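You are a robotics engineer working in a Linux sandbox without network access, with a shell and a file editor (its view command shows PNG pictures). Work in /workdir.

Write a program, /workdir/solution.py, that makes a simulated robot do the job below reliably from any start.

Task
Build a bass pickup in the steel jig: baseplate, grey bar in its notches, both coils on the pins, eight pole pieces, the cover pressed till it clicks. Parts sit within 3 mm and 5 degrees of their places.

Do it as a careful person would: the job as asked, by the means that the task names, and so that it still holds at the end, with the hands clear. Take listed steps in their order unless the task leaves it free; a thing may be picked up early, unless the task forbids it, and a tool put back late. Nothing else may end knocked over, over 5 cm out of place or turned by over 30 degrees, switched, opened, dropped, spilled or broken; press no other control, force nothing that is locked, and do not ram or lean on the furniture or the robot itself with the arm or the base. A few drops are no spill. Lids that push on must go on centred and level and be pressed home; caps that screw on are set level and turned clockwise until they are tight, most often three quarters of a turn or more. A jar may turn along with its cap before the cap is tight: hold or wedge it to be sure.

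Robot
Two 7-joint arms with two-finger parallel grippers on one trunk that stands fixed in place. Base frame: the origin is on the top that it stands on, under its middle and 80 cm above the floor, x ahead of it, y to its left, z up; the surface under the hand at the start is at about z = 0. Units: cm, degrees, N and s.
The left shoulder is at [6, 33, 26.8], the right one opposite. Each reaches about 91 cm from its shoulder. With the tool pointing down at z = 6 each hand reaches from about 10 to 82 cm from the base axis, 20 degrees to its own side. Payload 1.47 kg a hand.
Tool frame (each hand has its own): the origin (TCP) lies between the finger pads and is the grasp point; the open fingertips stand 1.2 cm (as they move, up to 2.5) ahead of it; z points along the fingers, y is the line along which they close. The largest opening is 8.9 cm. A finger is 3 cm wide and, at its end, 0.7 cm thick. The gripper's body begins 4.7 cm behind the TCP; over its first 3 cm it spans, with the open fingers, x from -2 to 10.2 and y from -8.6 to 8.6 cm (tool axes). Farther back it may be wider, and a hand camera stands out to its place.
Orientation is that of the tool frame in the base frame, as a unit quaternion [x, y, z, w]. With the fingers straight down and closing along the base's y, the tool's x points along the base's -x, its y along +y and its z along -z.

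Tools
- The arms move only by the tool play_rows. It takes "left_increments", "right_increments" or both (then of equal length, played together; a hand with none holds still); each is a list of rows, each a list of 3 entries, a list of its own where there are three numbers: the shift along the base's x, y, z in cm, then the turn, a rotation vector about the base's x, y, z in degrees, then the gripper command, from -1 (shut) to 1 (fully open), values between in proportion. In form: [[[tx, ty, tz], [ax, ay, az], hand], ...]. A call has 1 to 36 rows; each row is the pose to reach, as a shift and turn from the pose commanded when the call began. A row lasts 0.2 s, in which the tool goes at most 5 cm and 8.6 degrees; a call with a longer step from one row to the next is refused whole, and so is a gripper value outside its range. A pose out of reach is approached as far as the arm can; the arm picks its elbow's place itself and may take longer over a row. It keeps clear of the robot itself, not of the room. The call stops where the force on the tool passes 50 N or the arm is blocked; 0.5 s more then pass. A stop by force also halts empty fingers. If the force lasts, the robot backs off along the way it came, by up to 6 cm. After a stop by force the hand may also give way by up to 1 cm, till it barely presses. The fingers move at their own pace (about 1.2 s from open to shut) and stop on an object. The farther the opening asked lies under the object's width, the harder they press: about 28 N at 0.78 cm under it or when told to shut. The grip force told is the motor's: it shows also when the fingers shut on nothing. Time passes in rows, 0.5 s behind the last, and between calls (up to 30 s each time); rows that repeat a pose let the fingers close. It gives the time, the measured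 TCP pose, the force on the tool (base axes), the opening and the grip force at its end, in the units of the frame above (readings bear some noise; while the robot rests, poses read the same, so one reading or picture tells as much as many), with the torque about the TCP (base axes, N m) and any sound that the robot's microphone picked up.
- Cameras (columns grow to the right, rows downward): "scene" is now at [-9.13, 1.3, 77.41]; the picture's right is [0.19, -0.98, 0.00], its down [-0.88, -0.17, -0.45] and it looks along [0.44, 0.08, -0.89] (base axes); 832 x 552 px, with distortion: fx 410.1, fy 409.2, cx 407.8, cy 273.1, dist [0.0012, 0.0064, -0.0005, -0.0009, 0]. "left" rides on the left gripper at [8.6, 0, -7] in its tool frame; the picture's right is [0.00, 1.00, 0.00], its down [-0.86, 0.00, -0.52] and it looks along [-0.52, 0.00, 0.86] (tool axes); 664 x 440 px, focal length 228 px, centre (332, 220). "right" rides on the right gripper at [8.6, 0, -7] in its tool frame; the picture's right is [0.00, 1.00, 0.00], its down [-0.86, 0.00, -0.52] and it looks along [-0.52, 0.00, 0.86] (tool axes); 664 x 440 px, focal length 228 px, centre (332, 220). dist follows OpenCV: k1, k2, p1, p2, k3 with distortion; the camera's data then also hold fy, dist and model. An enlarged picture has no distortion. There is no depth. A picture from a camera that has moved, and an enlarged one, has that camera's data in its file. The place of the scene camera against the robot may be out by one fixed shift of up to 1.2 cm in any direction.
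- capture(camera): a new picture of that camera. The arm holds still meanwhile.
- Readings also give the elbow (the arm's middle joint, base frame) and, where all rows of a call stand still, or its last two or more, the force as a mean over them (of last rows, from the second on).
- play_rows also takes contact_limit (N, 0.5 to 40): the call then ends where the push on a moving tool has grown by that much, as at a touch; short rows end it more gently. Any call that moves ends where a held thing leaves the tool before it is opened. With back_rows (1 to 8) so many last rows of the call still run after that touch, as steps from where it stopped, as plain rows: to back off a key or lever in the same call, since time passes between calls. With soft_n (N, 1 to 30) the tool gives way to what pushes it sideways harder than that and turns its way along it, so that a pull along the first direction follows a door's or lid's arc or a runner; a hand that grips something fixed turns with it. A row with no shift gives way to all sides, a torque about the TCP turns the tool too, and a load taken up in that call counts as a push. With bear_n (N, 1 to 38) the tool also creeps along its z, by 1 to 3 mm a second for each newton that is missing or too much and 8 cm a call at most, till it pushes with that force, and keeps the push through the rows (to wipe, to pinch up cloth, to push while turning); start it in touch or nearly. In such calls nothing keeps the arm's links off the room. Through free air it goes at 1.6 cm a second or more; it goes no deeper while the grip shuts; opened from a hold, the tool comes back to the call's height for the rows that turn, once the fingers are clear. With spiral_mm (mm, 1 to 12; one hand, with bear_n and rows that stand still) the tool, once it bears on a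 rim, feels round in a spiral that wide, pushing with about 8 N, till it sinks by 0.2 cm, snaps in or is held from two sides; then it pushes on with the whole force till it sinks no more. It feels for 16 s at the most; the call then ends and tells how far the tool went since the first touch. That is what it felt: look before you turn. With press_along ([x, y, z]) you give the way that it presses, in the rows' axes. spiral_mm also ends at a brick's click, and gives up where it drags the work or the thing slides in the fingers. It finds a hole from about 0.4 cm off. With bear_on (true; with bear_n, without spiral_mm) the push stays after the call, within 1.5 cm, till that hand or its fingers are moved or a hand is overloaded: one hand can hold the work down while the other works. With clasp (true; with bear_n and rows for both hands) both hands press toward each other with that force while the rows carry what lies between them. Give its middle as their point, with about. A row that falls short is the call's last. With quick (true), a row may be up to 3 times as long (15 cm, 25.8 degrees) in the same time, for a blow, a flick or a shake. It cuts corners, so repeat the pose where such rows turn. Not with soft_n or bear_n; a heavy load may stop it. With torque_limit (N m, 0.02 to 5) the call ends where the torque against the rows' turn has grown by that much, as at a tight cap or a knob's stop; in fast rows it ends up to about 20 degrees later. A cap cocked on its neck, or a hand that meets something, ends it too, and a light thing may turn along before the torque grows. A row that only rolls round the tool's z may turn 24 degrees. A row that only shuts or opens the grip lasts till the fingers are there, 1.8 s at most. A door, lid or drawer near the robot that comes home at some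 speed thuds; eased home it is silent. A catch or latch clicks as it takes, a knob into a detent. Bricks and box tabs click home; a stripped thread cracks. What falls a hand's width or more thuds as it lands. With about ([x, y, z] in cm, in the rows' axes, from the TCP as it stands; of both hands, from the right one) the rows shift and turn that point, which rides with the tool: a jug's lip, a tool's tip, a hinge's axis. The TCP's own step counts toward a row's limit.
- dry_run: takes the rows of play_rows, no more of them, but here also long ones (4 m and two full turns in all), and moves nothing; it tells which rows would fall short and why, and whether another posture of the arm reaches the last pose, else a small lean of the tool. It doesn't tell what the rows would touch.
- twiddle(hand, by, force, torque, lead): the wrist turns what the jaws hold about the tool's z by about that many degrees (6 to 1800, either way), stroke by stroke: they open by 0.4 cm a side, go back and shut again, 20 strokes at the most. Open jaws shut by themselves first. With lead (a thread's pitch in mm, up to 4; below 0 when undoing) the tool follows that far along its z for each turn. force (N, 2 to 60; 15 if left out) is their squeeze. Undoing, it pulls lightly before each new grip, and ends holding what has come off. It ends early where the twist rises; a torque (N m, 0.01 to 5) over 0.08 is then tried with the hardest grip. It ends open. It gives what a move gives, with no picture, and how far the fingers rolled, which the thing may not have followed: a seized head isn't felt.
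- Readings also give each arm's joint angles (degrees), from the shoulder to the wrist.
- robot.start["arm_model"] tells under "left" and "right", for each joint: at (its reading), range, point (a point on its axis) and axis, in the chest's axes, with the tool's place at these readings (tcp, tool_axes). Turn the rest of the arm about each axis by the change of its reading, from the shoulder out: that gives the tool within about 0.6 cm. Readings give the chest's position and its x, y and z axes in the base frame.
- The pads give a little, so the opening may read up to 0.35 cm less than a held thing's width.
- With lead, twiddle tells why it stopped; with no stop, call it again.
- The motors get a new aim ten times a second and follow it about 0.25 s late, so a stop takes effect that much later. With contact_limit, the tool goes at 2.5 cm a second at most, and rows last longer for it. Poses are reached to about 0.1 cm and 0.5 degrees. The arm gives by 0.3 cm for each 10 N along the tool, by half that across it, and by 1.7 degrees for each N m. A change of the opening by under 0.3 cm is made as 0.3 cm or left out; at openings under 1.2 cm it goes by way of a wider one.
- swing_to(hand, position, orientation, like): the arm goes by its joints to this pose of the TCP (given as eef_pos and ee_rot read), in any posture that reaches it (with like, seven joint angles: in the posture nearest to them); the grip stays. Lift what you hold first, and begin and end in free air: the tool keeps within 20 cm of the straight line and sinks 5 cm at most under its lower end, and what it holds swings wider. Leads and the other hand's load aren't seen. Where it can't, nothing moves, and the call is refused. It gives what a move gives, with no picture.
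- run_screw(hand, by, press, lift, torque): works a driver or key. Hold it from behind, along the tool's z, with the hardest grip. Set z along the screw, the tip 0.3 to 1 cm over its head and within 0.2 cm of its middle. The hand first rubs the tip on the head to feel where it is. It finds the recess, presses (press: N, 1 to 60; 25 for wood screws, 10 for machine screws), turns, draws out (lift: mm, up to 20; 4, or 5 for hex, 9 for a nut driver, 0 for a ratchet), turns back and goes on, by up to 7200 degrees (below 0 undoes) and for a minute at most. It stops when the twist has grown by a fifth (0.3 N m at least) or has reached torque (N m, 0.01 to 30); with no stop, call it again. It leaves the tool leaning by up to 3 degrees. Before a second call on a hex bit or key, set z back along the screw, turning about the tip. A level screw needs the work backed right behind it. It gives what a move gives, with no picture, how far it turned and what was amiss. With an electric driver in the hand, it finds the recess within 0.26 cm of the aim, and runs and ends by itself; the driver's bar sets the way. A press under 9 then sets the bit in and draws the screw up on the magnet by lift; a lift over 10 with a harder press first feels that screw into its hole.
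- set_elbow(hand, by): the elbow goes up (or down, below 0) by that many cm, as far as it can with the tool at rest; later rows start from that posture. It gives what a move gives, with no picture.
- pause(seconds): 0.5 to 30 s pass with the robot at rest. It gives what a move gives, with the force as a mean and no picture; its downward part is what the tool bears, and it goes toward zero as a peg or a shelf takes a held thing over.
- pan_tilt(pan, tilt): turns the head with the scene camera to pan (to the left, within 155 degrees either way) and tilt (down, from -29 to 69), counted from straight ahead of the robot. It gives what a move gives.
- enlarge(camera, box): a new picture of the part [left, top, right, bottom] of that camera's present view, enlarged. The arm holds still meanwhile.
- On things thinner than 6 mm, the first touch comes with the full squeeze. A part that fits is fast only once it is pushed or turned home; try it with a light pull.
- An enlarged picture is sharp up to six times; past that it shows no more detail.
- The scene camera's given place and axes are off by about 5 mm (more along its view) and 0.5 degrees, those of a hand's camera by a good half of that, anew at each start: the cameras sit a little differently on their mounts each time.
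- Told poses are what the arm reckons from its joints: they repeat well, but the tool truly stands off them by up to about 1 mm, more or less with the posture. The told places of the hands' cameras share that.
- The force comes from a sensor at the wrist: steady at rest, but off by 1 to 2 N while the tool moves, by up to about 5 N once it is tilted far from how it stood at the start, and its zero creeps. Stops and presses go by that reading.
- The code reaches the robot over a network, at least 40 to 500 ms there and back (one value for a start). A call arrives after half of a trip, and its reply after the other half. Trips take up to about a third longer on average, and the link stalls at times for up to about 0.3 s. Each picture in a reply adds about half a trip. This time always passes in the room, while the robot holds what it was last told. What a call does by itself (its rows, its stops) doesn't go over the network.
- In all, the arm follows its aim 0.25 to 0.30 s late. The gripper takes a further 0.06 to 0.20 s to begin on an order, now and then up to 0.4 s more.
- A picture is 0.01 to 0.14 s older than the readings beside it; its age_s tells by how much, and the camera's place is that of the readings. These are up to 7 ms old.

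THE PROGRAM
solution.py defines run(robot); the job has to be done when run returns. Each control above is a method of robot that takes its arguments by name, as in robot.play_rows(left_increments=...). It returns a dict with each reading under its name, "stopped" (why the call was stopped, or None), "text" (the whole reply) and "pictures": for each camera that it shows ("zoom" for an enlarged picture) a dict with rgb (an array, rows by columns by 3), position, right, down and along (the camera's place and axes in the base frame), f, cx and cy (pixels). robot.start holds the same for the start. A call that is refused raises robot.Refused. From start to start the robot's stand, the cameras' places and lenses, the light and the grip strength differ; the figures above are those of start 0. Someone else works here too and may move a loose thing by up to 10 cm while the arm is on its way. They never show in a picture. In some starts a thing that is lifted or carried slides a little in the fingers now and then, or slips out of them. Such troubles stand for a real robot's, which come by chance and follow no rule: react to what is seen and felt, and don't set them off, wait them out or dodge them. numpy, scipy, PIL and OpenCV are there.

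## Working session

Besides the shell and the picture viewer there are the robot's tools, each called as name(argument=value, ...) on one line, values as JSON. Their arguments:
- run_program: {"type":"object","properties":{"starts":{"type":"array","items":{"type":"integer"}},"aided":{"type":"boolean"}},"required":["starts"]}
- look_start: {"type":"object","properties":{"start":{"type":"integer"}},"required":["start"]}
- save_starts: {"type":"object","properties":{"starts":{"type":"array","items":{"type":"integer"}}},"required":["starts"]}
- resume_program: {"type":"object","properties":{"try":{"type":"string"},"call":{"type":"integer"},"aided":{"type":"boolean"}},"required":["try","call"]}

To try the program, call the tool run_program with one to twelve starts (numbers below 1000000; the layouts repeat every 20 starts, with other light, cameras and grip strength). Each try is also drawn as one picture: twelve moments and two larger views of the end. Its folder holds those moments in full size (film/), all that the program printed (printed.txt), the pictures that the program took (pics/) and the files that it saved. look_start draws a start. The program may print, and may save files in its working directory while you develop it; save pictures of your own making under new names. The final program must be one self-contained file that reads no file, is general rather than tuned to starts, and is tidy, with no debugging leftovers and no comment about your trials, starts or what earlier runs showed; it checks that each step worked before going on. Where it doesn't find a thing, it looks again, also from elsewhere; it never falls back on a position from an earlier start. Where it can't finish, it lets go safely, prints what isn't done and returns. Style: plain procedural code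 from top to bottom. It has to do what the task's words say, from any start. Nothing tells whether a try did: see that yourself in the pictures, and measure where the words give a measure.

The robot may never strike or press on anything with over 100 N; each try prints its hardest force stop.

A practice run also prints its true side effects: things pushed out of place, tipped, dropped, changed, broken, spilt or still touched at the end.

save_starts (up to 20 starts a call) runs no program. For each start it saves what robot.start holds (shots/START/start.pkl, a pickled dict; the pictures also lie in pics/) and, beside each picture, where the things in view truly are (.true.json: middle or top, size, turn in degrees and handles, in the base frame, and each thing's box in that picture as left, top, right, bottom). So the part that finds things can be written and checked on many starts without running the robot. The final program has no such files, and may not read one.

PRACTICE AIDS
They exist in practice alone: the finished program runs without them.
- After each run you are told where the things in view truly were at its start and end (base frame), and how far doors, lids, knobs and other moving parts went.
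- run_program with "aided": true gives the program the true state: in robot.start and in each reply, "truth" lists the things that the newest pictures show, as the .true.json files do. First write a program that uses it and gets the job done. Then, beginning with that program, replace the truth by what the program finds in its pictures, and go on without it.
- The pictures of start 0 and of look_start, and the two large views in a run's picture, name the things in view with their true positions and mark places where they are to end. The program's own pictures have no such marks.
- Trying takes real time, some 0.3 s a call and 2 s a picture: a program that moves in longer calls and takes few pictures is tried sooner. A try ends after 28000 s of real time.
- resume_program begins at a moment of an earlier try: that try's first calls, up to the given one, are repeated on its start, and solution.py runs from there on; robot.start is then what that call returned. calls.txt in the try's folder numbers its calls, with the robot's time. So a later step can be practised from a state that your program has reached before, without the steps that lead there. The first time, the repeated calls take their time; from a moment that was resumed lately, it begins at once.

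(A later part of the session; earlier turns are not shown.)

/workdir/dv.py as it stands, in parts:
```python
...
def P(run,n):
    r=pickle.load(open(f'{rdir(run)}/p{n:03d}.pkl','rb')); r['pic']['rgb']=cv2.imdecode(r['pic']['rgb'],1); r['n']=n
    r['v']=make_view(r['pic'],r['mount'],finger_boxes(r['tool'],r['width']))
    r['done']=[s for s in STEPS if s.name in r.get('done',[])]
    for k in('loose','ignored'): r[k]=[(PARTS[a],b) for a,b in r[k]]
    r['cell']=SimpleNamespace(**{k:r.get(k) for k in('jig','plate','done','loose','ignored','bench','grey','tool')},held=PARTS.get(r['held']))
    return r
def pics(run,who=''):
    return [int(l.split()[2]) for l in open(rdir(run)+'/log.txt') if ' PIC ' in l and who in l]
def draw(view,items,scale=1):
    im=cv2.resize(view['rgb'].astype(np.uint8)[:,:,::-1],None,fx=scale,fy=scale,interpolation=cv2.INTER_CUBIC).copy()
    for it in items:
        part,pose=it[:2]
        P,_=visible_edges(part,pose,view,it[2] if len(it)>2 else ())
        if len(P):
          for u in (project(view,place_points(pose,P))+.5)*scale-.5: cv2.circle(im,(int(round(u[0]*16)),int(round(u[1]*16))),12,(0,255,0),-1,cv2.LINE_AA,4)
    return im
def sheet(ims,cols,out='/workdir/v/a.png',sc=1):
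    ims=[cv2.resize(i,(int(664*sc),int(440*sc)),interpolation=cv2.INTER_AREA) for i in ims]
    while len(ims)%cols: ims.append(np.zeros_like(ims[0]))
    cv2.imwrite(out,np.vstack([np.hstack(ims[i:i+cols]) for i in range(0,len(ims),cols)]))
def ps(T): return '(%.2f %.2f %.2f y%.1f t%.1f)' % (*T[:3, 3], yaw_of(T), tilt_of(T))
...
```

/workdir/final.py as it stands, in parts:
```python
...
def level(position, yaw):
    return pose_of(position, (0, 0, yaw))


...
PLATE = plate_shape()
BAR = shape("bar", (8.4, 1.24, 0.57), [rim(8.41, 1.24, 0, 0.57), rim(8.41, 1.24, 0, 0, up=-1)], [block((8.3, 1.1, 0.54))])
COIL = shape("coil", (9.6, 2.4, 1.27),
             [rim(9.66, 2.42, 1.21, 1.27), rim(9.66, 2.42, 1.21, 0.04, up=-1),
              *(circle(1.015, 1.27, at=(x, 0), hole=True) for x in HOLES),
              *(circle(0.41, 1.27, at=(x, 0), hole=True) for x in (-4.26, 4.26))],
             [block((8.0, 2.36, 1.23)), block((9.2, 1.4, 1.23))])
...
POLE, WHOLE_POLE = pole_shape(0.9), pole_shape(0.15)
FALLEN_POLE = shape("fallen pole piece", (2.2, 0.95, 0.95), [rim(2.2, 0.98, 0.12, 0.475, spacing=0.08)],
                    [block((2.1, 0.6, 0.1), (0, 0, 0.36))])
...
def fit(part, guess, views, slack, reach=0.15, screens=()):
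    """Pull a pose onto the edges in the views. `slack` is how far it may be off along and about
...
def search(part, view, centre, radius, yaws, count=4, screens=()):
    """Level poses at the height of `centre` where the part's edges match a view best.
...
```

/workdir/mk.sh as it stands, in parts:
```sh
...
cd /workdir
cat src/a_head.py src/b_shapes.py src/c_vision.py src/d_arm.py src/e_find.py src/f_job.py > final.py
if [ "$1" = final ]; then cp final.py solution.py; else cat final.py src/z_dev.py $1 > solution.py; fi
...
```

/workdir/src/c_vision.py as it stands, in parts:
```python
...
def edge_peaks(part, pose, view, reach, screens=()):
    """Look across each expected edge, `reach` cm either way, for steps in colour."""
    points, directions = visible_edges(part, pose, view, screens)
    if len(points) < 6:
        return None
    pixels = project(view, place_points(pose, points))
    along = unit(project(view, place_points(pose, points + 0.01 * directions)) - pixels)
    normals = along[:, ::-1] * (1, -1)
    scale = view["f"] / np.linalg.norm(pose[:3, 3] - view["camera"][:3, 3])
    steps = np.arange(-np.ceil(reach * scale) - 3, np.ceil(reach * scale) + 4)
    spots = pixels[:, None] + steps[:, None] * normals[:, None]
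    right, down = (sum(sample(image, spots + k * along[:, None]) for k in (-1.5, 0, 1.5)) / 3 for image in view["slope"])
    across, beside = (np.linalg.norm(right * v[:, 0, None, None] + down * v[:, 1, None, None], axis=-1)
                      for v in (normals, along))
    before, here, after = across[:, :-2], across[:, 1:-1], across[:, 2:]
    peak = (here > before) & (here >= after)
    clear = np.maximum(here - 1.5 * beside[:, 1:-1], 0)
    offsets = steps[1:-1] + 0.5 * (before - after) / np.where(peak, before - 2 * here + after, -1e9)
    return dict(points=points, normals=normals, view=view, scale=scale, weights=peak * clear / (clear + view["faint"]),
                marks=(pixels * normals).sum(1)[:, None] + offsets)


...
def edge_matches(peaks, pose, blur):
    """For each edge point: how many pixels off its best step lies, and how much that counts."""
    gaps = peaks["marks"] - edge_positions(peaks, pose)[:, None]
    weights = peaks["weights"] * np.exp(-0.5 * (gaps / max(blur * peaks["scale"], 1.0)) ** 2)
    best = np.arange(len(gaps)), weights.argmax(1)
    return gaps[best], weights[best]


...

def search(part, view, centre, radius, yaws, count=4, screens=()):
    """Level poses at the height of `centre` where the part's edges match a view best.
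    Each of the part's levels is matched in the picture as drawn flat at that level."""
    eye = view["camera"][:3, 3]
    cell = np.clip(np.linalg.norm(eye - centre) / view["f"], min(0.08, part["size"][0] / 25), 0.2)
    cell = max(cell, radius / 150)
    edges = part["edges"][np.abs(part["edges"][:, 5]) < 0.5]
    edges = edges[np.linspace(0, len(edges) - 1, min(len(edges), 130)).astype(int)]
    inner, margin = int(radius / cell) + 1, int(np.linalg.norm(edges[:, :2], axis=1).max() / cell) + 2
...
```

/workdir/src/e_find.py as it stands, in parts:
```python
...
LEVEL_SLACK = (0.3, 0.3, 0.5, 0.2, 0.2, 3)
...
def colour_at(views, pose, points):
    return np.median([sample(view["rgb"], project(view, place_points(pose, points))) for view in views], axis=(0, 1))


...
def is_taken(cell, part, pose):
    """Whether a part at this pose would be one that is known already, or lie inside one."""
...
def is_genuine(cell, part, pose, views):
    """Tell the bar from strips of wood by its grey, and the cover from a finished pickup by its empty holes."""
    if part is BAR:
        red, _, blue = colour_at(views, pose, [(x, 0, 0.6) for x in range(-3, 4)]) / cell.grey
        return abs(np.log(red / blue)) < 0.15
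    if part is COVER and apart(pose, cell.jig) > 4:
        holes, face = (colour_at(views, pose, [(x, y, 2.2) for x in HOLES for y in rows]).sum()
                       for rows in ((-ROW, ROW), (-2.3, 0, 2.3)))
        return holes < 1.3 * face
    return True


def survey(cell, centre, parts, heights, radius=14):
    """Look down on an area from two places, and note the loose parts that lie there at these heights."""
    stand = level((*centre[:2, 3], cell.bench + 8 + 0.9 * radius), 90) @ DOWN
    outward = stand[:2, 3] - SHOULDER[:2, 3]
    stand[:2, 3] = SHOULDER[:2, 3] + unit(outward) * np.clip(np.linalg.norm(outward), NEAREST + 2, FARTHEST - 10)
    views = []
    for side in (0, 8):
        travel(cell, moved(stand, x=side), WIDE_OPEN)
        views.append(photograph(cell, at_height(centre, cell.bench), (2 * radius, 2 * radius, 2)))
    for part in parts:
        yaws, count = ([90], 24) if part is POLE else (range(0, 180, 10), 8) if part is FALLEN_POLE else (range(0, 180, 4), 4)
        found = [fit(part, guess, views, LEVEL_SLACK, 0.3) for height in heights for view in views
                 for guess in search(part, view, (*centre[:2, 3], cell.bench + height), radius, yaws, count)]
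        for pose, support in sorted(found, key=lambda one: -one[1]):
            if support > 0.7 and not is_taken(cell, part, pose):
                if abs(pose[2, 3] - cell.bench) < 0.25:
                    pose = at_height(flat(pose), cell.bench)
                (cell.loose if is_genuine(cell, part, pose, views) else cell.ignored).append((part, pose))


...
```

```bash
cd /workdir/runs && for s in 4 8 13; do echo == $s; awk '$1>84' 020_start$s/log.txt | cut -c1-190 | grep -v 'PIC' | head -60 | tail -42; done
```

```text
== 4
86    . let_go<put_in  (28.05 8.49 11.61 y90.4 t0.5) w 6.53 F [-0.1, 0.2, -0.2]   [47, -17, 1, 155, 1, 42, -42]
87    . travel<inspect  (31.84 10.88 11.61 y90.0 t0.2) w 6.53 F [0.0, 0.2, 0.0]   [44, -14, -3, 152, -1, 42, -48]
89    . travel<inspect  (24.66 10.99 11.58 y90.0 t0.1) w 6.53 F [0.1, 0.3, 0.2]   [48, -26, 2, 162, 1, 44, -41]
89   fit inspect<build jig 0.89 (28.21 8.40 1.63 y90.1 t0.0) d [-0.02 -0.04  0.01] [ 0. -0.  0.]
89   best inspect<build stack 0.92 (28.19 8.41 3.44 y90.1 t0.0) d [-0.02  0.01 -0.04] [-0. -0. -0.]
89   fit is_seated<is_seated baseplate 0.92 (28.19 8.41 3.43 y90.1 t0.0) d [ 0.    0.   -0.01] [ 0. -0. -0.]
90    . travel<survey  (28.25 8.36 19.56 y90.0 t0.2) w 8.87 F [-0.2, 0.3, 0.2]   [47, -25, 1, 146, 0, 59, -42]
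92    . travel<survey  (36.23 8.38 19.55 y90.0 t0.4) w 8.87 F [0.1, 0.2, 0.1]   [43, -13, -4, 137, -1, 56, -50]
92   found bar 0.86 (28.47 0.83 3.15 y-0.1 t0.0) IGNORED
92   found bar 0.79 (29.32 0.85 2.57 y-0.0 t0.0) IGNORED
92   found bar 0.74 (24.88 7.31 4.38 y90.1 t0.0) IGNORED
92   found bar 0.73 (27.97 0.85 0.25 y0.2 t0.0) IGNORED
92   found bar 0.72 (29.07 0.63 6.23 y-0.1 t0.0) IGNORED
92   found bar 0.71 (29.18 0.86 1.28 y-0.4 t0.0) IGNORED
99    . travel<survey  (14.10 8.42 19.49 y90.0 t0.1) w 8.87 F [0.1, 0.1, 0.1]   [58, -44, 13, 158, 10, 65, -27]
100    . travel<survey  (22.32 8.39 19.53 y90.0 t0.1) w 8.87 F [0.1, 0.3, 0.0]   [51, -33, 5, 152, 4, 61, -37]
100   found bar 0.82 (24.65 8.94 3.72 y90.1 t0.0) ok
100   found bar 0.81 (23.51 6.70 1.62 y90.2 t0.0) IGNORED
100 CHOSE bar (24.65 8.94 3.72 y90.1 t0.0)
107    . travel<pick  (24.69 8.96 10.84 y90.0 t0.3) w 2.09 F [0.3, 0.4, 0.3]   [48, -21, 4, 159, 2, 42, -39]
107   best look_at<pick bar 0.68 (24.67 8.23 3.72 y90.1 t0.0) d [ 0.02 -0.71 -0.  ] [-0.  0. -0.]
108    . travel<pick  (24.53 8.22 7.73 y90.0 t0.3) w 2.09 F [0.0, 0.2, 0.1]   [49, -15, 5, 161, 3, 34, -39]
110    . pick<build  (24.69 8.21 6.34 y90.0 t0.4) w 2.09 F [-0.1, 0.1, 0.4]   [48, -12, 5, 161, 2, 30, -39]
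110   best look_at<pick bar 0.91 (24.70 8.76 3.72 y90.1 t0.0) d [ 0.03  0.53 -0.  ] [ 0.  0. -0.]
112    . set_fingers<let_go  (24.69 8.20 6.34 y90.0 t0.2) w 2.99 F [0.2, 0.1, 0.3]   [48, -11, 5, 161, 2, 31, -38]
113    . let_go<build  (24.74 8.18 11.61 y90.0 t0.3) w 2.99 F [0.2, 0.2, 0.3]   [48, -21, 5, 158, 2, 43, -39]
114    . travel<inspect  (31.74 10.95 11.63 y90.5 t0.1) w 2.99 F [-0.2, 0.1, 0.1]   [43, -15, -2, 153, -1, 42, -48]
116    . travel<inspect  (24.62 10.86 11.62 y90.0 t0.2) w 2.99 F [0.4, 0.1, 0.4]   [47, -26, 3, 162, 2, 44, -42]
116   fit inspect<build jig 0.80 (28.23 8.41 1.64 y90.1 t0.0) d [0.02 0.01 0.01] [ 0. -0. -0.]
116   best inspect<build stack 0.74 (28.20 8.42 3.46 y90.1 t0.0) d [-0.01  0.    0.02] [-0.  0.  0.]
116   fit is_seated<is_seated bar 0.23 (28.23 8.40 3.91 y90.6 t0.7) d [ 0.04 -0.02  0.06] [ 0.7 -0.1  0.5]
118    . travel<survey  (24.73 8.90 19.53 y90.2 t0.3) w 8.87 F [0.0, 0.1, 0.4]   [49, -31, 3, 151, 2, 60, -39]
119    . travel<survey  (32.68 9.03 19.51 y90.2 t0.3) w 8.87 F [-0.1, 0.0, 0.2]   [45, -19, -3, 142, -1, 58, -47]
119   found bar 0.72 (23.32 10.44 -0.82 y90.0 t0.0) ok
119 CHOSE bar (23.32 10.44 -0.82 y90.0 t0.0)
127    . travel<pick  (23.26 10.36 6.34 y89.7 t0.3) w 2.09 F [0.0, -0.4, 1.3]   [48, -17, 5, 166, 3, 31, -40]
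127   best look_at<pick bar 0.61 (23.54 9.72 -0.82 y90.1 t0.0) d [ 0.22 -0.72  0.  ] [-0.  -0.   0.1]
128    . travel<pick  (24.54 9.27 4.98 y90.8 t1.0) w 2.32 F [-0.4, -0.1, 3.3] 3 force on the tool passed i  [47, -11, 6, 164, 1, 26, -37]
130    . set_fingers<let_go  (24.49 9.27 4.94 y90.8 t1.5) w 3.36 F [-0.7, 0.1, 3.3]   [47, -11, 6, 164, 0, 26, -36]
130    . let_go<run  (24.50 9.24 11.60 y90.8 t1.7) w 3.16 F [0.2, -0.2, 0.1]   [48, -24, 6, 161, 2, 42, -38]
132    . run<run  (24.48 9.24 23.59 y90.8 t1.7) w 3.16 F [0.2, -0.2, 0.2]   [47, -36, 5, 148, 2, 67, -39]
132 REAL {'pan_': 1, 'capt': 1, 'enla': 20, 'play': 62, 'swin': 1, 'playC': 9} cpu 38
== 8
107   found bar 0.74 (24.98 8.34 4.36 y90.2 t0.0) IGNORED
107   found bar 0.73 (29.77 0.93 2.08 y0.0 t0.0) IGNORED
114    . travel<survey  (14.20 8.47 19.53 y89.9 t0.4) w 8.89 F [0.3, 0.0, -0.1]   [62, -43, 9, 158, 7, 65, -25]
116    . travel<survey  (22.40 8.47 19.55 y89.8 t0.6) w 8.89 F [0.1, 0.0, -0.1]   [55, -33, 1, 152, 1, 61, -35]
116   found bar 0.85 (24.70 7.39 3.71 y90.1 t0.0) ok
116   found bar 0.76 (23.55 6.74 1.89 y90.0 t0.0) IGNORED
116 CHOSE bar (24.70 7.39 3.71 y90.1 t0.0)
124    . travel<pick  (24.68 7.34 10.81 y90.4 t0.4) w 2.16 F [0.0, 0.4, 0.2]   [53, -18, 1, 157, 0, 41, -36]
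124   best look_at<pick bar 0.75 (24.74 7.42 3.71 y90.2 t0.0) d [0.03 0.03 0.  ] [0.  0.  0.1]
126    . travel<pick  (24.68 7.50 7.79 y90.3 t0.0) w 2.16 F [0.0, 0.0, -0.6]   [53, -13, 1, 159, 0, 34, -36]
128    . pick<build  (24.74 7.34 6.33 y89.8 t0.1) w 2.16 F [0.1, -0.1, -0.2]   [53, -10, 1, 160, 0, 30, -36]
128   best look_at<pick bar 0.78 (24.76 7.50 3.71 y90.5 t0.0) d [0.02 0.08 0.  ] [0.  0.  0.3]
131    . set_fingers<pick  (24.74 7.33 6.34 y89.8 t0.1) w 0.16 F [0.0, -0.1, -0.1]   [53, -10, 1, 160, 0, 30, -36]
132    . set_fingers<let_go  (24.74 7.33 6.34 y89.8 t0.1) w 1.17 F [0.0, 0.0, -0.1]   [53, -10, 1, 160, 0, 30, -36]
134    . let_go<build  (24.75 7.36 11.56 y89.8 t0.3) w 1.17 F [0.4, -0.1, -0.3]   [53, -20, 1, 157, 0, 42, -37]
135    . travel<inspect  (31.83 11.00 11.66 y90.3 t0.2) w 1.17 F [0.1, 0.0, -0.2]   [47, -15, -7, 153, -2, 42, -47]
138    . travel<inspect  (24.70 10.86 11.60 y90.2 t0.4) w 1.17 F [0.2, 0.1, 0.1]   [52, -26, -3, 161, -2, 45, -38]
138   fit inspect<build jig 0.89 (28.28 8.46 1.64 y90.1 t0.0) d [-0.   -0.01  0.01] [-0. -0. -0.]
138   best inspect<build stack 0.72 (28.30 8.51 3.45 y90.4 t0.0) d [0.   0.01 0.  ] [-0.  0.  0.]
138   fit is_seated<is_seated bar 0.21 (28.27 8.52 3.87 y90.1 t0.3) d [-0.03  0.01  0.03] [ 0.3 -0.  -0.3]
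140    . travel<survey  (24.70 7.44 19.52 y89.9 t0.4) w 8.63 F [0.0, 0.1, 0.0]   [54, -29, 0, 150, 0, 59, -36]
142    . travel<survey  (32.76 7.37 19.57 y90.0 t0.3) w 8.84 F [0.1, 0.2, -0.1]   [50, -17, -5, 140, -2, 57, -44]
142   found bar 0.75 (27.33 0.77 3.89 y-0.1 t0.0) IGNORED
142   found bar 0.71 (24.87 7.49 3.60 y90.3 t0.0) ok
142 CHOSE bar (24.87 7.49 3.60 y90.3 t0.0)
150    . travel<pick  (24.82 7.56 10.67 y90.5 t0.3) w 2.08 F [0.1, 0.0, 0.1]   [52, -18, 1, 158, 1, 41, -37]
150   best look_at<pick bar 0.82 (24.86 7.48 3.60 y90.3 t0.0) d [-0.01 -0.    0.  ] [-0.  0. -0.]
152    . travel<pick  (24.89 7.47 7.69 y90.0 t0.3) w 2.08 F [0.3, 0.2, -0.4]   [52, -12, 2, 159, 0, 34, -37]
155    . pick<build  (24.86 7.45 6.31 y90.5 t0.3) w 2.08 F [0.0, -0.2, 0.4] 6 force on the tool changed   [52, -10, 2, 160, 1, 30, -37]
156    . pick<build  (24.85 7.47 6.41 y90.5 t0.3) w 2.08 F [0.1, 0.1, 0.0]   [52, -10, 2, 160, 1, 30, -37]
156   best look_at<pick bar 0.82 (24.76 7.48 3.60 y90.8 t0.0) d [-0.09 -0.    0.  ] [0.  0.  0.5]
158    . set_fingers<pick  (24.85 7.46 6.41 y90.5 t0.3) w 0.21 F [0.1, 0.0, 0.1]   [52, -10, 2, 160, 1, 30, -37]
160    . set_fingers<let_go  (24.85 7.46 6.41 y90.5 t0.3) w 1.12 F [0.1, 0.1, 0.0]   [52, -10, 2, 160, 1, 30, -37]
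162    . let_go<build  (24.85 7.48 11.60 y90.5 t0.4) w 1.12 F [0.1, 0.2, -0.1]   [52, -20, 2, 157, 1, 42, -37]
163    . travel<inspect  (31.82 10.96 11.63 y90.0 t0.4) w 1.12 F [0.1, 0.0, 0.0]   [46, -15, -5, 152, -2, 43, -48]
165    . travel<inspect  (24.73 10.91 11.65 y90.2 t0.1) w 1.12 F [0.1, 0.1, 0.0]   [50, -26, 0, 162, 0, 44, -40]
165   fit inspect<build jig 0.89 (28.28 8.45 1.64 y90.2 t0.0) d [-0.   -0.    0.01] [ 0. -0.  0.]
165   best inspect<build stack 0.72 (28.29 8.49 3.44 y90.4 t0.0) d [-0.01 -0.02 -0.01] [ 0. -0.  0.]
165   fit is_seated<is_seated bar 0.21 (28.26 8.51 3.85 y90.1 t0.4) d [-0.03  0.02  0.01] [ 0.4 -0.  -0.3]
168    . travel<survey  (24.87 7.49 19.49 y90.2 t0.1) w 8.89 F [0.1, 0.4, -0.1]   [50, -28, 3, 149, 2, 59, -38]
170    . travel<survey  (32.95 7.54 19.50 y90.0 t0.1) w 8.89 F [0.0, 0.1, -0.1]   [46, -17, -3, 140, -1, 57, -46]
170   found bar 0.72 (23.36 6.98 -0.44 y90.0 t0.0) ok
== 13
104    . pick<build  (31.68 -3.51 6.46 y90.4 t0.3) w 2.07 F [0.0, -0.3, -0.1]   [41, 11, 14, 134, -5, 35, -31]
104   best look_at<pick bar 0.79 (31.70 -3.28 3.63 y90.0 t0.0) d [-0.01  0.22 -0.  ] [-0.  -0.  -0.6]
106    . travel<pick  (31.70 -3.54 7.69 y90.6 t0.1) w 1.68 F [-0.1, -0.5, 0.0]   [41, 10, 14, 133, -4, 38, -32]
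108    . pick<build  (31.72 -3.48 6.33 y90.6 t0.1) w 1.68 F [0.0, -0.3, 0.3] 6 force on the tool changed   [41, 12, 14, 133, -5, 36, -31]
108    . pick<build  (31.70 -3.46 6.43 y90.6 t0.1) w 1.68 F [-0.1, -0.2, 0.0]   [41, 12, 14, 133, -5, 36, -31]
108   best look_at<pick bar 0.68 (31.76 -2.97 3.63 y90.1 t0.0) d [ 0.05  0.53 -0.  ] [ 0.  -0.  -0.5]
110    . set_fingers<let_go  (31.70 -3.47 6.43 y90.6 t0.1) w 2.6 F [0.1, -0.3, 0.0]   [41, 12, 14, 133, -5, 36, -31]
111    . let_go<build  (31.63 -3.43 11.62 y90.6 t0.1) w 2.6 F [0.0, -0.3, -0.1]   [40, 5, 15, 131, -2, 44, -33]
112    . travel<inspect  (31.79 0.95 11.59 y90.3 t0.1) w 2.6 F [0.0, -0.4, -0.2]   [38, -1, 13, 138, 0, 43, -39]
114    . travel<inspect  (24.60 0.89 11.65 y90.2 t0.2) w 2.6 F [-0.1, -0.3, 0.2]   [42, -9, 18, 146, 4, 42, -33]
114   fit inspect<build jig 0.88 (28.20 -1.58 1.65 y90.1 t0.0) d [0.01 0.   0.01] [-0.  0. -0.]
114   best inspect<build stack 0.73 (28.23 -1.58 3.46 y90.2 t0.0) d [ 0.01 -0.02  0.01] [-0.   0.  -0.1]
114   fit is_seated<is_seated bar 0.23 (28.25 -1.58 3.89 y90.7 t0.5) d [ 0.03 -0.01  0.02] [ 0.5 -0.1  0.5]
116    . travel<survey  (31.74 -4.38 19.50 y90.0 t0.3) w 8.88 F [0.0, -0.1, -0.1]   [39, -1, 16, 124, 1, 57, -35]
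117    . travel<survey  (39.64 -4.39 19.53 y89.9 t0.2) w 8.88 F [-0.1, -0.3, -0.1]   [36, 8, 13, 113, -2, 59, -40]
117   found bar 0.78 (27.46 -9.21 -0.49 y0.0 t0.1) IGNORED
117   found bar 0.73 (29.33 -9.60 5.21 y-0.2 t0.1) IGNORED
123    . travel<survey  (28.15 -1.51 19.56 y89.9 t0.2) w 8.88 F [0.1, -0.2, 0.1]   [39, -10, 17, 132, 3, 57, -35]
125    . travel<survey  (36.23 -1.64 19.51 y90.1 t0.4) w 8.88 F [0.0, -0.3, 0.0]   [35, 0, 14, 122, 0, 58, -41]
131    . travel<survey  (46.26 -1.59 19.53 y90.2 t0.2) w 8.88 F [0.1, -0.3, 0.0]   [31, 13, 10, 106, -3, 61, -47]
133    . travel<survey  (54.10 -1.57 19.54 y89.8 t0.2) w 8.88 F [-0.1, -0.2, 0.0]   [29, 25, 9, 89, -4, 66, -52]
140    . travel<survey  (27.87 -20.81 19.53 y89.7 t0.1) w 8.88 F [-0.1, -0.2, 0.2]   [54, 24, 17, 93, -7, 65, -18]
141    . travel<survey  (35.89 -20.70 19.55 y90.3 t0.1) w 8.88 F [-0.1, -0.3, 0.1]   [50, 30, 15, 82, -8, 69, -24]
148    . travel<survey  (14.11 -1.55 19.50 y90.2 t0.1) w 8.88 F [0.1, -0.2, 0.0]   [56, -21, 20, 143, 8, 58, -20]
150    . travel<survey  (22.31 -1.55 19.54 y89.8 t0.0) w 8.88 F [0.0, -0.4, 0.0]   [50, -15, 14, 138, 4, 57, -29]
150   found bar 0.81 (24.60 -4.36 3.63 y90.1 t0.0) ok
150   found bar 0.77 (23.45 -3.29 1.63 y89.9 t0.0) IGNORED
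150   found bar 0.71 (23.48 0.63 1.25 y90.2 t0.0) IGNORED
150 CHOSE bar (24.60 -4.36 3.63 y90.1 t0.0)
157    . travel<pick  (24.60 -4.42 10.76 y89.8 t0.0) w 2.13 F [0.1, -0.3, 0.4]   [49, 1, 15, 138, 0, 41, -26]
157   best look_at<pick bar 0.82 (24.66 -3.50 3.63 y90.1 t0.0) d [0.06 0.86 0.  ] [-0.  0. -0.]
158    . travel<pick  (24.62 -3.47 7.73 y90.2 t0.2) w 2.13 F [0.0, -0.1, 0.1]   [48, 4, 15, 141, -2, 36, -26]
160    . pick<build  (24.67 -3.47 6.34 y90.2 t0.2) w 2.13 F [0.1, -0.5, 0.6] 6 force on the tool changed   [48, 6, 14, 141, -3, 33, -25]
161    . pick<build  (24.65 -3.44 6.41 y90.2 t0.2) w 2.13 F [0.0, -0.3, 0.0]   [48, 6, 15, 141, -3, 33, -25]
161   best look_at<pick bar 0.77 (24.66 -3.40 3.63 y90.0 t0.0) d [0.  0.1 0. ] [ 0.   0.  -0.1]
163    . set_fingers<pick  (24.65 -3.45 6.42 y90.3 t0.2) w 0.25 F [0.1, -0.2, 0.0]   [48, 6, 15, 141, -3, 33, -25]
164    . set_fingers<let_go  (24.65 -3.45 6.41 y90.3 t0.2) w 1.15 F [0.0, -0.2, 0.0]   [48, 6, 15, 141, -3, 33, -25]
165    . let_go<build  (24.70 -3.51 11.67 y90.2 t0.0) w 1.15 F [0.2, -0.3, 0.1]   [48, -2, 15, 139, 1, 43, -27]
167    . travel<inspect  (31.69 0.97 11.65 y90.3 t0.1) w 1.15 F [0.1, -0.2, 0.0]   [42, -1, 10, 139, 0, 43, -39]
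168    . travel<inspect  (24.64 0.86 11.52 y90.2 t0.2) w 1.15 F [0.2, -0.3, 0.1]   [46, -9, 14, 146, 3, 42, -32]
168   fit inspect<build jig 0.91 (28.17 -1.58 1.64 y90.1 t0.0) d [-0.03 -0.    0.  ] [-0.  0.  0.]
168   best inspect<build stack 0.72 (28.20 -1.59 3.44 y90.2 t0.0) d [ 0.01 -0.   -0.02] [-0.   0.   0.1]
```

```bash
cd /workdir && for s in 0 4 8 13; do echo == $s; awk '$1<75' runs/020_start$s/log.txt | grep -E 'found|PIC.*survey' | cut -c1-80 | grep -v 'pole piece' ; grep -c 'found pole' runs/020_start$s/log.txt; done; cat > t12.py <<'E'
from dv import *
ims=[]
for run in ('020_start4','020_start8','020_start13'):
    ns=pics(run,'take_stock')[2:4]
    rs=[P(run,n) for n in ns]; views=[r['v'] for r in rs]; c=rs[0]['pose']
    for h in (.3,.7):
      for v in views:
        print(run,h,[ (ps(g)[1:-6],'%.2f'%fit(BAR,g,views,LEVEL_SLACK,.3)[1]) for g in search(BAR,v,(*c[:2,3],1.63+h),14,range(0,180,4),4)])
    ims+=[draw(v,[(BAR,level((20.8,31.5-10*(run[-1]=='3'),2.3),90))]) for v in views]
sheet(ims,2,sc=1)
E
python t12.py
```

```text
== 0
46 PIC 8 survey<take_stock
48 PIC 9 survey<take_stock
48   found cover 0.94 (32.99 -5.03 1.60 y-0.2 t0.0) ok
48   found cover 0.84 (34.88 -15.03 2.07 y90.0 t0.1) IGNORED
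48   found bar 0.93 (28.20 0.92 1.60 y-0.1 t0.0) IGNORED
48   found bar 0.72 (34.27 -20.82 2.83 y-0.1 t0.0) IGNORED
60 PIC 10 survey<take_stock
62 PIC 11 survey<take_stock
62   found baseplate 0.88 (34.72 31.48 1.60 y89.9 t0.0) ok
62   found coil 0.98 (26.74 31.45 1.60 y89.9 t0.0) ok
62   found coil 0.96 (31.71 20.97 1.60 y-0.1 t0.0) ok
62   found bar 0.91 (20.81 31.49 2.38 y90.0 t0.0) ok
8
== 4
43 PIC 8 survey<take_stock
44 PIC 9 survey<take_stock
44   found cover 0.92 (32.98 -5.07 1.62 y-0.1 t0.0) ok
44   found cover 0.77 (34.91 -15.13 1.97 y90.1 t0.1) IGNORED
44   found bar 0.94 (28.23 0.82 1.62 y0.0 t0.0) IGNORED
44   found bar 0.71 (34.35 -20.87 2.55 y0.0 t0.0) IGNORED
56 PIC 10 survey<take_stock
58 PIC 11 survey<take_stock
58   found baseplate 0.86 (34.74 31.49 1.62 y90.0 t0.0) ok
58   found coil 0.96 (31.74 20.94 1.62 y0.0 t0.0) ok
58   found coil 0.94 (26.73 31.47 1.62 y90.0 t0.0) ok
58   found bar 0.80 (20.77 31.49 2.24 y90.0 t0.0) IGNORED
58   found bar 0.80 (28.24 16.04 1.29 y0.1 t0.0) IGNORED
8
== 8
49 PIC 8 survey<take_stock
51 PIC 9 survey<take_stock
51   found cover 0.92 (33.09 -5.04 1.63 y-0.1 t0.0) ok
51   found cover 0.71 (35.02 -15.04 1.95 y90.1 t0.1) IGNORED
51   found bar 0.93 (28.35 0.83 1.63 y0.1 t0.0) IGNORED
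51   found bar 0.71 (34.39 -20.82 2.97 y0.1 t0.0) IGNORED
64 PIC 10 survey<take_stock
66 PIC 11 survey<take_stock
66   found baseplate 0.78 (34.80 31.55 1.63 y90.0 t0.0) ok
66   found coil 0.97 (26.80 31.55 1.63 y90.0 t0.0) ok
66   found coil 0.94 (31.81 21.03 1.63 y0.0 t0.0) ok
66   found bar 0.87 (20.83 31.56 2.18 y90.1 t0.0) IGNORED
8
== 13
42 PIC 8 survey<take_stock
44 PIC 9 survey<take_stock
44   found cover 0.82 (32.94 -15.10 1.63 y-0.2 t0.0) ok
44   found cover 0.75 (34.88 -25.11 2.02 y90.1 t0.1) IGNORED
44   found bar 0.94 (28.21 -9.20 1.63 y-0.1 t0.0) IGNORED
55 PIC 10 survey<take_stock
57 PIC 11 survey<take_stock
57   found baseplate 0.79 (34.70 21.47 1.63 y90.0 t0.0) ok
57   found coil 0.96 (26.70 21.46 1.63 y90.0 t0.0) ok
57   found coil 0.93 (31.71 10.93 1.63 y0.0 t0.0) ok
57   found bar 0.83 (20.78 21.47 2.28 y90.0 t0.0) IGNORED
8
020_start4 0.3 [('28.23 15.88 1.93 y0.0', '0.60'), ('20.67 31.66 1.93 y88.0', '0.80'), ('27.30 15.88 1.93 y0.0', '0.43'), ('29.17 15.88 1.93 y0.0', '0.57')]
020_start4 0.3 [('38.03 33.62 1.93 y92.0', '0.54'), ('28.33 16.07 1.93 y0.0', '0.79'), ('38.03 32.03 1.93 y92.0', '0.61'), ('38.03 30.82 1.93 y88.0', '0.60')]
020_start4 0.7 [('28.14 16.16 2.33 y0.0', '0.77'), ('20.86 31.47 2.33 y88.0', '0.79'), ('27.30 15.88 2.33 y0.0', '0.58'), ('28.98 15.88 2.33 y0.0', '0.62')]
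020_start4 0.7 [('38.03 33.34 2.33 y92.0', '0.55'), ('38.03 31.56 2.33 y88.0', '0.58'), ('38.03 30.63 2.33 y88.0', '0.57'), ('28.42 16.16 2.33 y0.0', '0.76')]
020_start8 0.3 [('28.31 15.92 1.93 y0.0', '0.68'), ('20.84 31.69 1.93 y88.0', '0.87'), ('27.28 15.92 1.93 y0.0', '0.58'), ('29.24 15.92 1.93 y0.0', '0.60')]
020_start8 0.3 [('28.40 16.01 1.93 y0.0', '0.68'), ('20.75 31.60 1.93 y92.0', '0.87'), ('38.11 31.78 1.93 y88.0', '0.60'), ('38.11 30.48 1.93 y88.0', '0.58')]
020_start8 0.7 [('28.31 16.01 2.33 y0.0', '0.72'), ('20.94 31.50 2.33 y88.0', '0.87'), ('27.38 16.01 2.33 y0.0', '0.59'), ('29.24 16.01 2.33 y0.0', '0.63')]
020_start8 0.7 [('28.50 16.01 2.33 y0.0', '0.72'), ('20.94 31.41 2.33 y92.0', '0.87'), ('38.02 33.37 2.33 y92.0', '0.55'), ('38.11 30.85 2.33 y88.0', '0.61')]
020_start13 0.3 [('28.23 5.89 1.93 y0.0', '0.57'), ('28.32 4.49 1.93 y0.0', '0.60'), ('20.76 21.57 1.93 y92.0', '0.83'), ('27.11 4.49 1.93 y0.0', '0.55')]
020_start13 0.3 [('28.23 5.89 1.93 y0.0', '0.57'), ('20.58 21.57 1.93 y88.0', '0.83'), ('27.30 5.89 1.93 y0.0', '0.54'), ('29.16 5.89 1.93 y0.0', '0.59')]
020_start13 0.7 [('28.23 5.99 2.33 y0.0', '0.66'), ('20.86 21.39 2.33 y88.0', '0.83'), ('27.30 5.99 2.33 y0.0', '0.56'), ('29.16 5.99 2.33 y0.0', '0.60')]
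020_start13 0.7 [('28.32 5.99 2.33 y0.0', '0.66'), ('20.86 21.39 2.33 y92.0', '0.83'), ('27.39 5.99 2.33 y0.0', '0.59'), ('29.16 5.89 2.33 y0.0', '0.60')]
```

View /workdir/v/a.png

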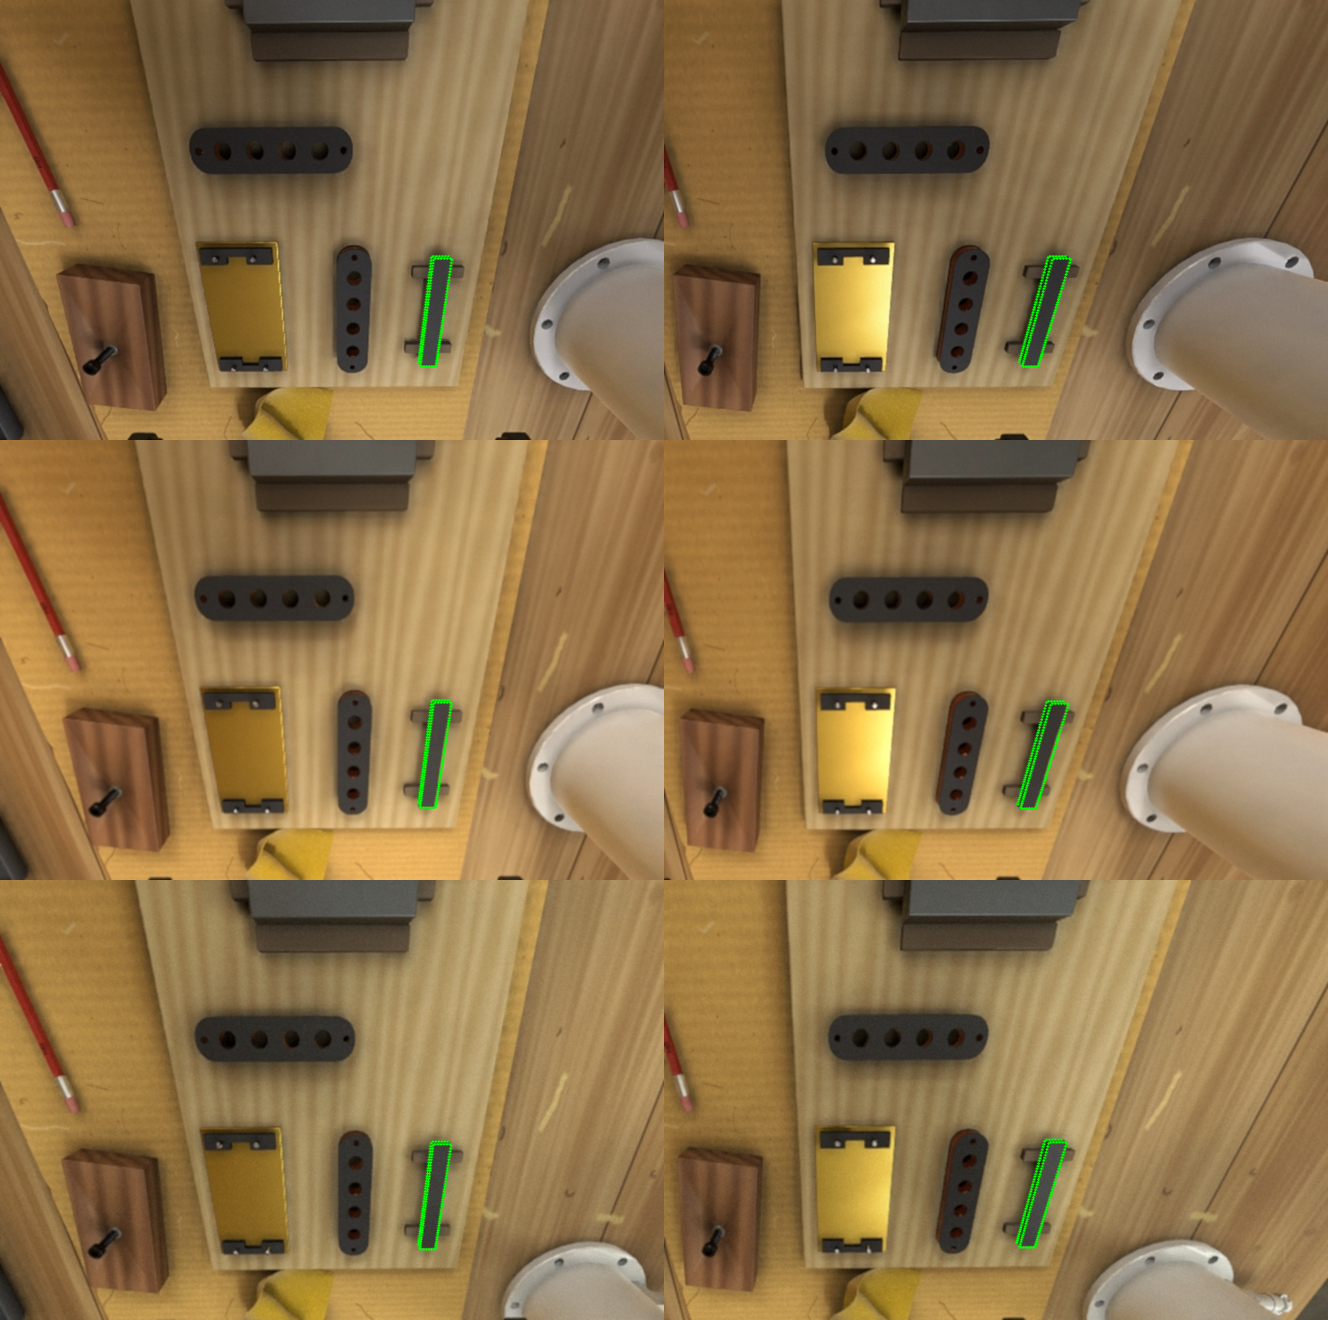

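```bash
cd /workdir && cat > t12.py <<'E'
from dv import *
for run in ('019_start4','019_start5','020_start0','020_start4','020_start8','020_start13'):
    ns=pics(run,'take_stock')
    rs=[P(run,n) for n in ns]; V=[r['v'] for r in rs]; c=rs[0]['cell']; j=c.jig
    if run=='019_start4': continue
    def col(views,pose,pts): 
        a=colour_at(views,pose,pts); return '%s %.2f |'%(a.astype(int),np.log(a[0]/a[2]))
    L=[(x,0,0.6) for x in range(-3,4)]
    print(run[4:],'grey',c.grey.astype(int),'%.2f'%np.log(c.grey[0]/c.grey[2]),'| bar',col(V[2:],level((20.8,j[1,3]+23,2.3),90),L),'stop',col(V[2:],level((28.2,j[1,3]+7.6,1.8),0),L),col(V[:2],level((28.2,j[1,3]-7.6,1.8),0),L),
      'coil',col(V[2:],level((31.7,j[1,3]+12.5,2.3),0),[(x,.85,.57) for x in range(-3,4)]),'board',col(V[2:],level((26,j[1,3]+16,1),0),L))
    for n in pics(run,'look_at'):
        r=P(run,n)
        if abs(r['size'][2]-.57)<.01: print('      look',n,ps(r['pose']),col([r['v']],r['pose'],L))
E
python t12.py
```

```text
start5 grey [74 72 65] 0.14 | bar [60 61 59] 0.02 | stop [68 58 44] 0.43 | [55 45 32] 0.51 | coil [44 43 39] 0.12 | board [160 138  93] 0.54 |
      look 16 (20.67 26.52 2.10 y-89.8 t0.0) [62 62 60] 0.03 |
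      look 17 (20.82 26.38 2.10 y-89.8 t0.0) [66 68 67] -0.02 |
      look 18 (34.68 26.55 1.61 y90.2 t0.0) [47 46 42] 0.11 |
      look 19 (34.69 26.76 1.61 y90.4 t0.0) [34 34 29] 0.17 |
start0 grey [63 61 55] 0.13 | bar [53 54 54] -0.01 | stop [55 45 35] 0.43 | [55 46 36] 0.43 | coil [37 36 34] 0.09 | board [131 113  77] 0.52 |
      look 17 (20.81 31.49 2.38 y-90.0 t0.0) [54 52 51] 0.05 |
      look 18 (20.84 31.48 2.38 y-90.1 t0.0) [57 57 58] -0.02 |
      look 19 (34.74 31.44 1.60 y90.0 t0.0) [38 36 35] 0.08 |
      look 20 (34.78 31.64 1.60 y90.0 t0.0) [31 29 25] 0.21 |
start4 grey [64 59 55] 0.15 | bar [59 59 61] -0.02 | stop [58 48 38] 0.42 | [48 38 28] 0.53 | coil [40 38 37] 0.08 | board [137 117  84] 0.49 |
      look 21 (24.65 8.94 3.72 y90.1 t0.0) [55 53 52] 0.06 |
      look 22 (24.67 8.23 3.72 y90.1 t0.0) [52 49 44] 0.17 |
      look 27 (23.32 10.44 -0.82 y90.0 t0.0) [51 44 35] 0.38 |
start8 grey [89 77 67] 0.29 | bar [67 64 60] 0.12 | stop [65 51 35] 0.60 | [59 44 29] 0.68 | coil [50 46 41] 0.19 | board [168 138  92] 0.60 |
      look 21 (24.70 7.39 3.71 y90.1 t0.0) [69 63 56] 0.21 |
      look 22 (24.74 7.42 3.71 y90.2 t0.0) [61 55 48] 0.24 |
      look 27 (24.87 7.49 3.60 y90.3 t0.0) [61 58 50] 0.20 |
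      look 28 (24.86 7.48 3.60 y90.3 t0.0) [59 54 45] 0.27 |
      look 33 (23.36 6.98 -0.44 y90.0 t0.0) [65 53 41] 0.46 |
start13 grey [80 73 65] 0.20 | bar [66 66 64] 0.04 | stop [77 65 50] 0.43 | [70 57 41] 0.53 | coil [49 46 43] 0.13 | board [167 142  95] 0.56 |
      look 19 (31.66 -4.37 3.63 y90.3 t0.0) [74 71 66] 0.11 |
      look 20 (31.71 -3.50 3.63 y90.6 t0.0) [57 54 49] 0.15 |
      look 21 (31.71 -3.50 3.63 y90.6 t0.0) [51 49 41] 0.23 |
      look 34 (24.60 -4.36 3.63 y90.1 t0.0) [78 78 72] 0.08 |
      look 35 (24.66 -3.50 3.63 y90.1 t0.0) [64 61 56] 0.13 |
      look 40 (23.25 -2.84 -0.38 y90.0 t0.0) [64 55 42] 0.42 |
      look 41 (23.37 -2.54 -0.38 y90.1 t0.0) [33 26 19] 0.51 |
      look 42 (23.37 -2.54 -0.38 y90.1 t0.0) [22 18 13] 0.51 |
      look 47 (23.32 -3.01 -0.44 y90.0 t0.0) [65 57 42] 0.43 |
```

```bash
cd /workdir && python - <<'E'
s=open('src/e_find.py').read()
s=s.replace("return abs(np.log(red / blue)) < 0.15","return red < 1.11 * blue")
s=s.replace("if support > 0.7 and not is_taken(cell, part, pose):","if support > 0.7 and not is_taken(cell, part, pose) and weakest_side(part, pose, views) > 0.4:")
open('src/e_find.py','w').write(s)
s=open('src/c_vision.py').read()
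s=s.replace("return dict(points=points, normals=normals, view=view, scale=scale, weights=peak * clear / (clear + view[\"faint\"]),\n                marks=",
 "return dict(points=points, directions=directions, normals=normals, view=view, scale=scale,\n                weights=peak * clear / (clear + view[\"faint\"]), marks=")
s=s.replace('''def search(part''','''def weakest_side(part, pose, views):
    """The share of the expected edges that is there on whichever of a part's four sides shows least."""
    sides = {}
    for peaks in filter(None, (edge_peaks(part, pose, view, 0.1) for view in views)):
        for point, direction, weight in zip(peaks["points"], peaks["directions"], edge_matches(peaks, pose, 0.04)[1]):
            axis = int(abs(direction[0]) > abs(direction[1]))
            sides.setdefault((axis, point[axis] > 0), []).append(min(weight / 0.5, 1))
    return min(np.mean(side) for side in sides.values()) if len(sides) == 4 else 0.0


def search(part''')
open('src/c_vision.py','w').write(s)
E
cat > t13.py <<'E'
from dv import *
import sys
def cands(run,n,parts,heights,radius=11):
    rs=[P(run,n),P(run,n+1)]; views=[r['v'] for r in rs]; c=rs[0]['pose']; cell=rs[0]['cell']; cell.loose=[]; cell.ignored=[]
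    for part in parts:
        yaws, count = ([90], 24) if part is POLE else (range(0, 180, 10), 8) if part is FALLEN_POLE else (range(0, 180, 4), 4)
        found=[fit(part,g,views,LEVEL_SLACK,.3) for h in heights for v in views for g in search(part,v,(*c[:2,3],cell.bench+h),radius,yaws,count)]
        seen=[]
        for p,s in sorted(found,key=lambda a:-a[1]):
            if s>.65 and all(np.linalg.norm((p-q)[:3,3])>.8 for q in seen): seen.append(p); print(run[4:],n,part['name'],'%.2f'%s,'%.2f'%weakest_side(part,p,views),ps(p),'taken' if is_taken(cell,part,p) else '', '' if is_genuine(cell,part,p,views) else 'fake')
if __name__=='__main__':
  for run in ('020_start8','020_start13'):
    cands(run,10,(PLATE,COIL,BAR),[.3],14)
    for n in pics(run,'choose_part')[::2][:3]: cands(run,n,[BAR],(0.3, 2.2, 3.6, -1.3))
E
python t13.py
```

```text
start8 10 baseplate 0.79 0.72 (34.80 31.55 1.61 y90.0 t0.1)  
start8 10 coil 0.97 0.92 (26.80 31.55 1.59 y90.0 t0.1)  
start8 10 coil 0.94 0.93 (31.81 21.03 1.57 y0.0 t0.0)  
start8 10 bar 0.87 0.59 (20.83 31.56 2.18 y90.1 t0.0)  
start8 10 bar 0.69 0.47 (28.54 16.11 3.08 y0.2 t0.0)  fake
start8 17 bar 0.90 0.61 (28.48 0.93 2.07 y-0.0 t0.0)  fake
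start8 17 bar 0.84 0.35 (28.62 0.88 3.25 y0.1 t0.0)  fake
start8 17 bar 0.78 0.00 (29.42 0.91 2.65 y0.0 t0.0)  fake
start8 17 bar 0.78 0.01 (27.51 0.90 2.75 y-0.0 t0.0)  fake
start8 17 bar 0.77 0.03 (31.80 5.71 3.29 y90.9 t0.0) taken 
start8 17 bar 0.75 0.01 (27.43 0.95 1.83 y-0.1 t0.0)  fake
start8 17 bar 0.75 0.01 (24.77 7.57 3.28 y90.2 t0.0) taken 
start8 17 bar 0.75 0.04 (31.80 8.93 3.06 y90.0 t0.0) taken 
start8 17 bar 0.75 0.01 (24.71 5.73 3.14 y90.2 t0.0) taken 
start8 17 bar 0.74 0.02 (24.98 8.39 4.36 y90.2 t0.0)  
start8 17 bar 0.73 0.03 (24.99 7.18 4.36 y90.2 t0.0)  
start8 17 bar 0.72 0.03 (31.76 10.05 3.35 y90.0 t0.0) taken 
start8 17 bar 0.71 0.01 (31.77 7.56 3.41 y90.4 t0.0) taken 
start8 19 bar 0.85 0.09 (24.71 5.67 3.72 y90.1 t0.0)  
start8 19 bar 0.84 0.01 (24.70 7.36 3.71 y90.1 t0.0)  
start8 19 bar 0.83 0.03 (24.70 8.36 3.70 y90.1 t0.0)  
start8 19 bar 0.82 0.04 (24.70 9.29 3.70 y90.1 t0.0)  
start8 19 bar 0.76 0.02 (23.55 6.73 1.90 y90.0 t0.0)  fake
start8 19 bar 0.72 0.00 (23.55 10.24 1.89 y90.0 t0.0)  fake
start8 19 bar 0.71 0.00 (23.55 7.62 1.90 y90.0 t0.0)  fake
start8 19 bar 0.70 0.00 (23.55 8.48 1.90 y90.0 t0.0)  fake
start8 19 bar 0.66 0.01 (24.83 7.79 2.02 y90.1 t0.0) taken 
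start8 25 bar 0.89 0.70 (28.35 0.78 3.86 y-0.1 t0.0)  fake
start8 25 bar 0.84 0.00 (24.74 9.31 3.23 y90.1 t0.0) taken 
start8 25 bar 0.84 0.01 (24.74 7.49 3.22 y90.2 t0.0) taken 
start8 25 bar 0.83 0.03 (24.74 5.72 3.18 y90.1 t0.0) taken 
start8 25 bar 0.79 0.01 (29.18 0.81 3.44 y-0.0 t0.0)  fake
start8 25 bar 0.78 0.04 (27.58 0.81 3.45 y-0.1 t0.0)  fake
start8 25 bar 0.72 0.05 (24.86 8.42 3.59 y90.3 t0.0)  
start8 25 bar 0.69 0.02 (23.40 10.41 -0.37 y90.1 t0.0)  
start8 25 bar 0.69 0.00 (23.40 9.29 -0.38 y90.1 t0.0)  
start8 25 bar 0.69 0.03 (23.40 8.09 -0.39 y90.1 t0.0)  
start8 25 bar 0.68 0.01 (24.50 10.29 2.53 y90.2 t0.0) taken 
start8 25 bar 0.67 0.13 (28.27 1.02 0.07 y-0.1 t0.0)  fake
start13 10 baseplate 0.79 0.71 (34.70 21.47 1.60 y90.0 t0.1)  
start13 10 coil 0.96 0.90 (26.70 21.46 1.62 y90.0 t0.1)  
start13 10 coil 0.93 0.92 (31.71 10.93 1.61 y0.0 t0.0)  
start13 10 bar 0.83 0.69 (20.77 21.47 2.28 y90.0 t0.0)  
start13 17 bar 0.86 0.49 (28.32 -9.12 2.23 y-0.3 t0.0)  fake
start13 17 bar 0.85 0.34 (28.52 -9.20 3.52 y-0.2 t0.0)  fake
start13 17 bar 0.78 0.02 (24.65 -2.55 3.40 y90.1 t0.0) taken 
start13 17 bar 0.77 0.00 (29.28 -9.15 2.74 y-0.1 t0.0)  fake
start13 17 bar 0.75 0.00 (27.57 -9.19 3.48 y-0.2 t0.0)  fake
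start13 17 bar 0.75 0.04 (24.65 -4.32 3.39 y90.1 t0.0) taken 
start13 17 bar 0.75 0.04 (31.66 -1.03 3.14 y90.2 t0.0) taken 
start13 17 bar 0.73 0.01 (24.86 -2.78 4.41 y90.1 t0.0)  
start13 17 bar 0.71 0.03 (31.65 -4.37 3.63 y90.3 t0.0)  
start13 17 bar 0.71 0.00 (27.22 -9.09 1.76 y-0.5 t0.0)  fake
start13 17 bar 0.70 0.04 (31.65 -2.41 3.62 y90.2 t0.0)  
start13 17 bar 0.69 0.01 (24.85 -4.40 4.40 y90.0 t0.0)  
start13 17 bar 0.69 0.01 (29.68 -9.11 1.90 y-0.3 t0.0)  fake
start13 24 bar 0.78 0.28 (27.46 -9.20 -0.50 y0.0 t0.1)  fake
start13 24 bar 0.73 0.38 (29.33 -9.59 5.21 y-0.2 t0.1)  fake
start13 24 bar 0.72 0.39 (28.17 -9.12 1.76 y-0.1 t0.1)  fake
start13 24 bar 0.69 0.00 (28.85 -9.23 -0.26 y0.2 t0.1)  fake
start13 24 bar 0.69 0.01 (29.07 -9.58 2.83 y-0.0 t0.0)  fake
start13 24 bar 0.68 0.03 (24.78 -4.36 3.78 y90.2 t0.0)  
start13 24 bar 0.66 0.09 (28.98 -9.46 4.47 y-0.2 t0.0)  fake
start13 26 bar 0.89 0.39 (28.35 -9.16 2.86 y-0.0 t0.0)  fake
start13 26 bar 0.80 0.00 (27.47 -9.17 2.92 y-0.0 t0.0)  fake
start13 26 bar 0.78 0.04 (24.65 -2.47 3.38 y90.1 t0.0) taken 
start13 26 bar 0.77 0.00 (29.35 -9.16 2.88 y0.0 t0.0)  fake
start13 26 bar 0.74 0.03 (24.65 -4.33 3.36 y90.1 t0.0) taken 
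start13 26 bar 0.73 0.02 (24.84 -2.84 4.35 y90.1 t0.0)  
start13 26 bar 0.72 0.01 (31.66 -0.41 3.11 y90.1 t0.0) taken 
start13 26 bar 0.71 0.05 (31.66 -2.18 3.12 y90.2 t0.0) taken 
start13 26 bar 0.70 0.04 (31.64 -1.39 3.58 y90.2 t0.0)  
start13 26 bar 0.69 0.03 (31.65 -4.37 3.60 y90.2 t0.0)  
start13 26 bar 0.67 0.40 (27.92 -9.10 0.36 y-0.0 t0.0)  fake
```

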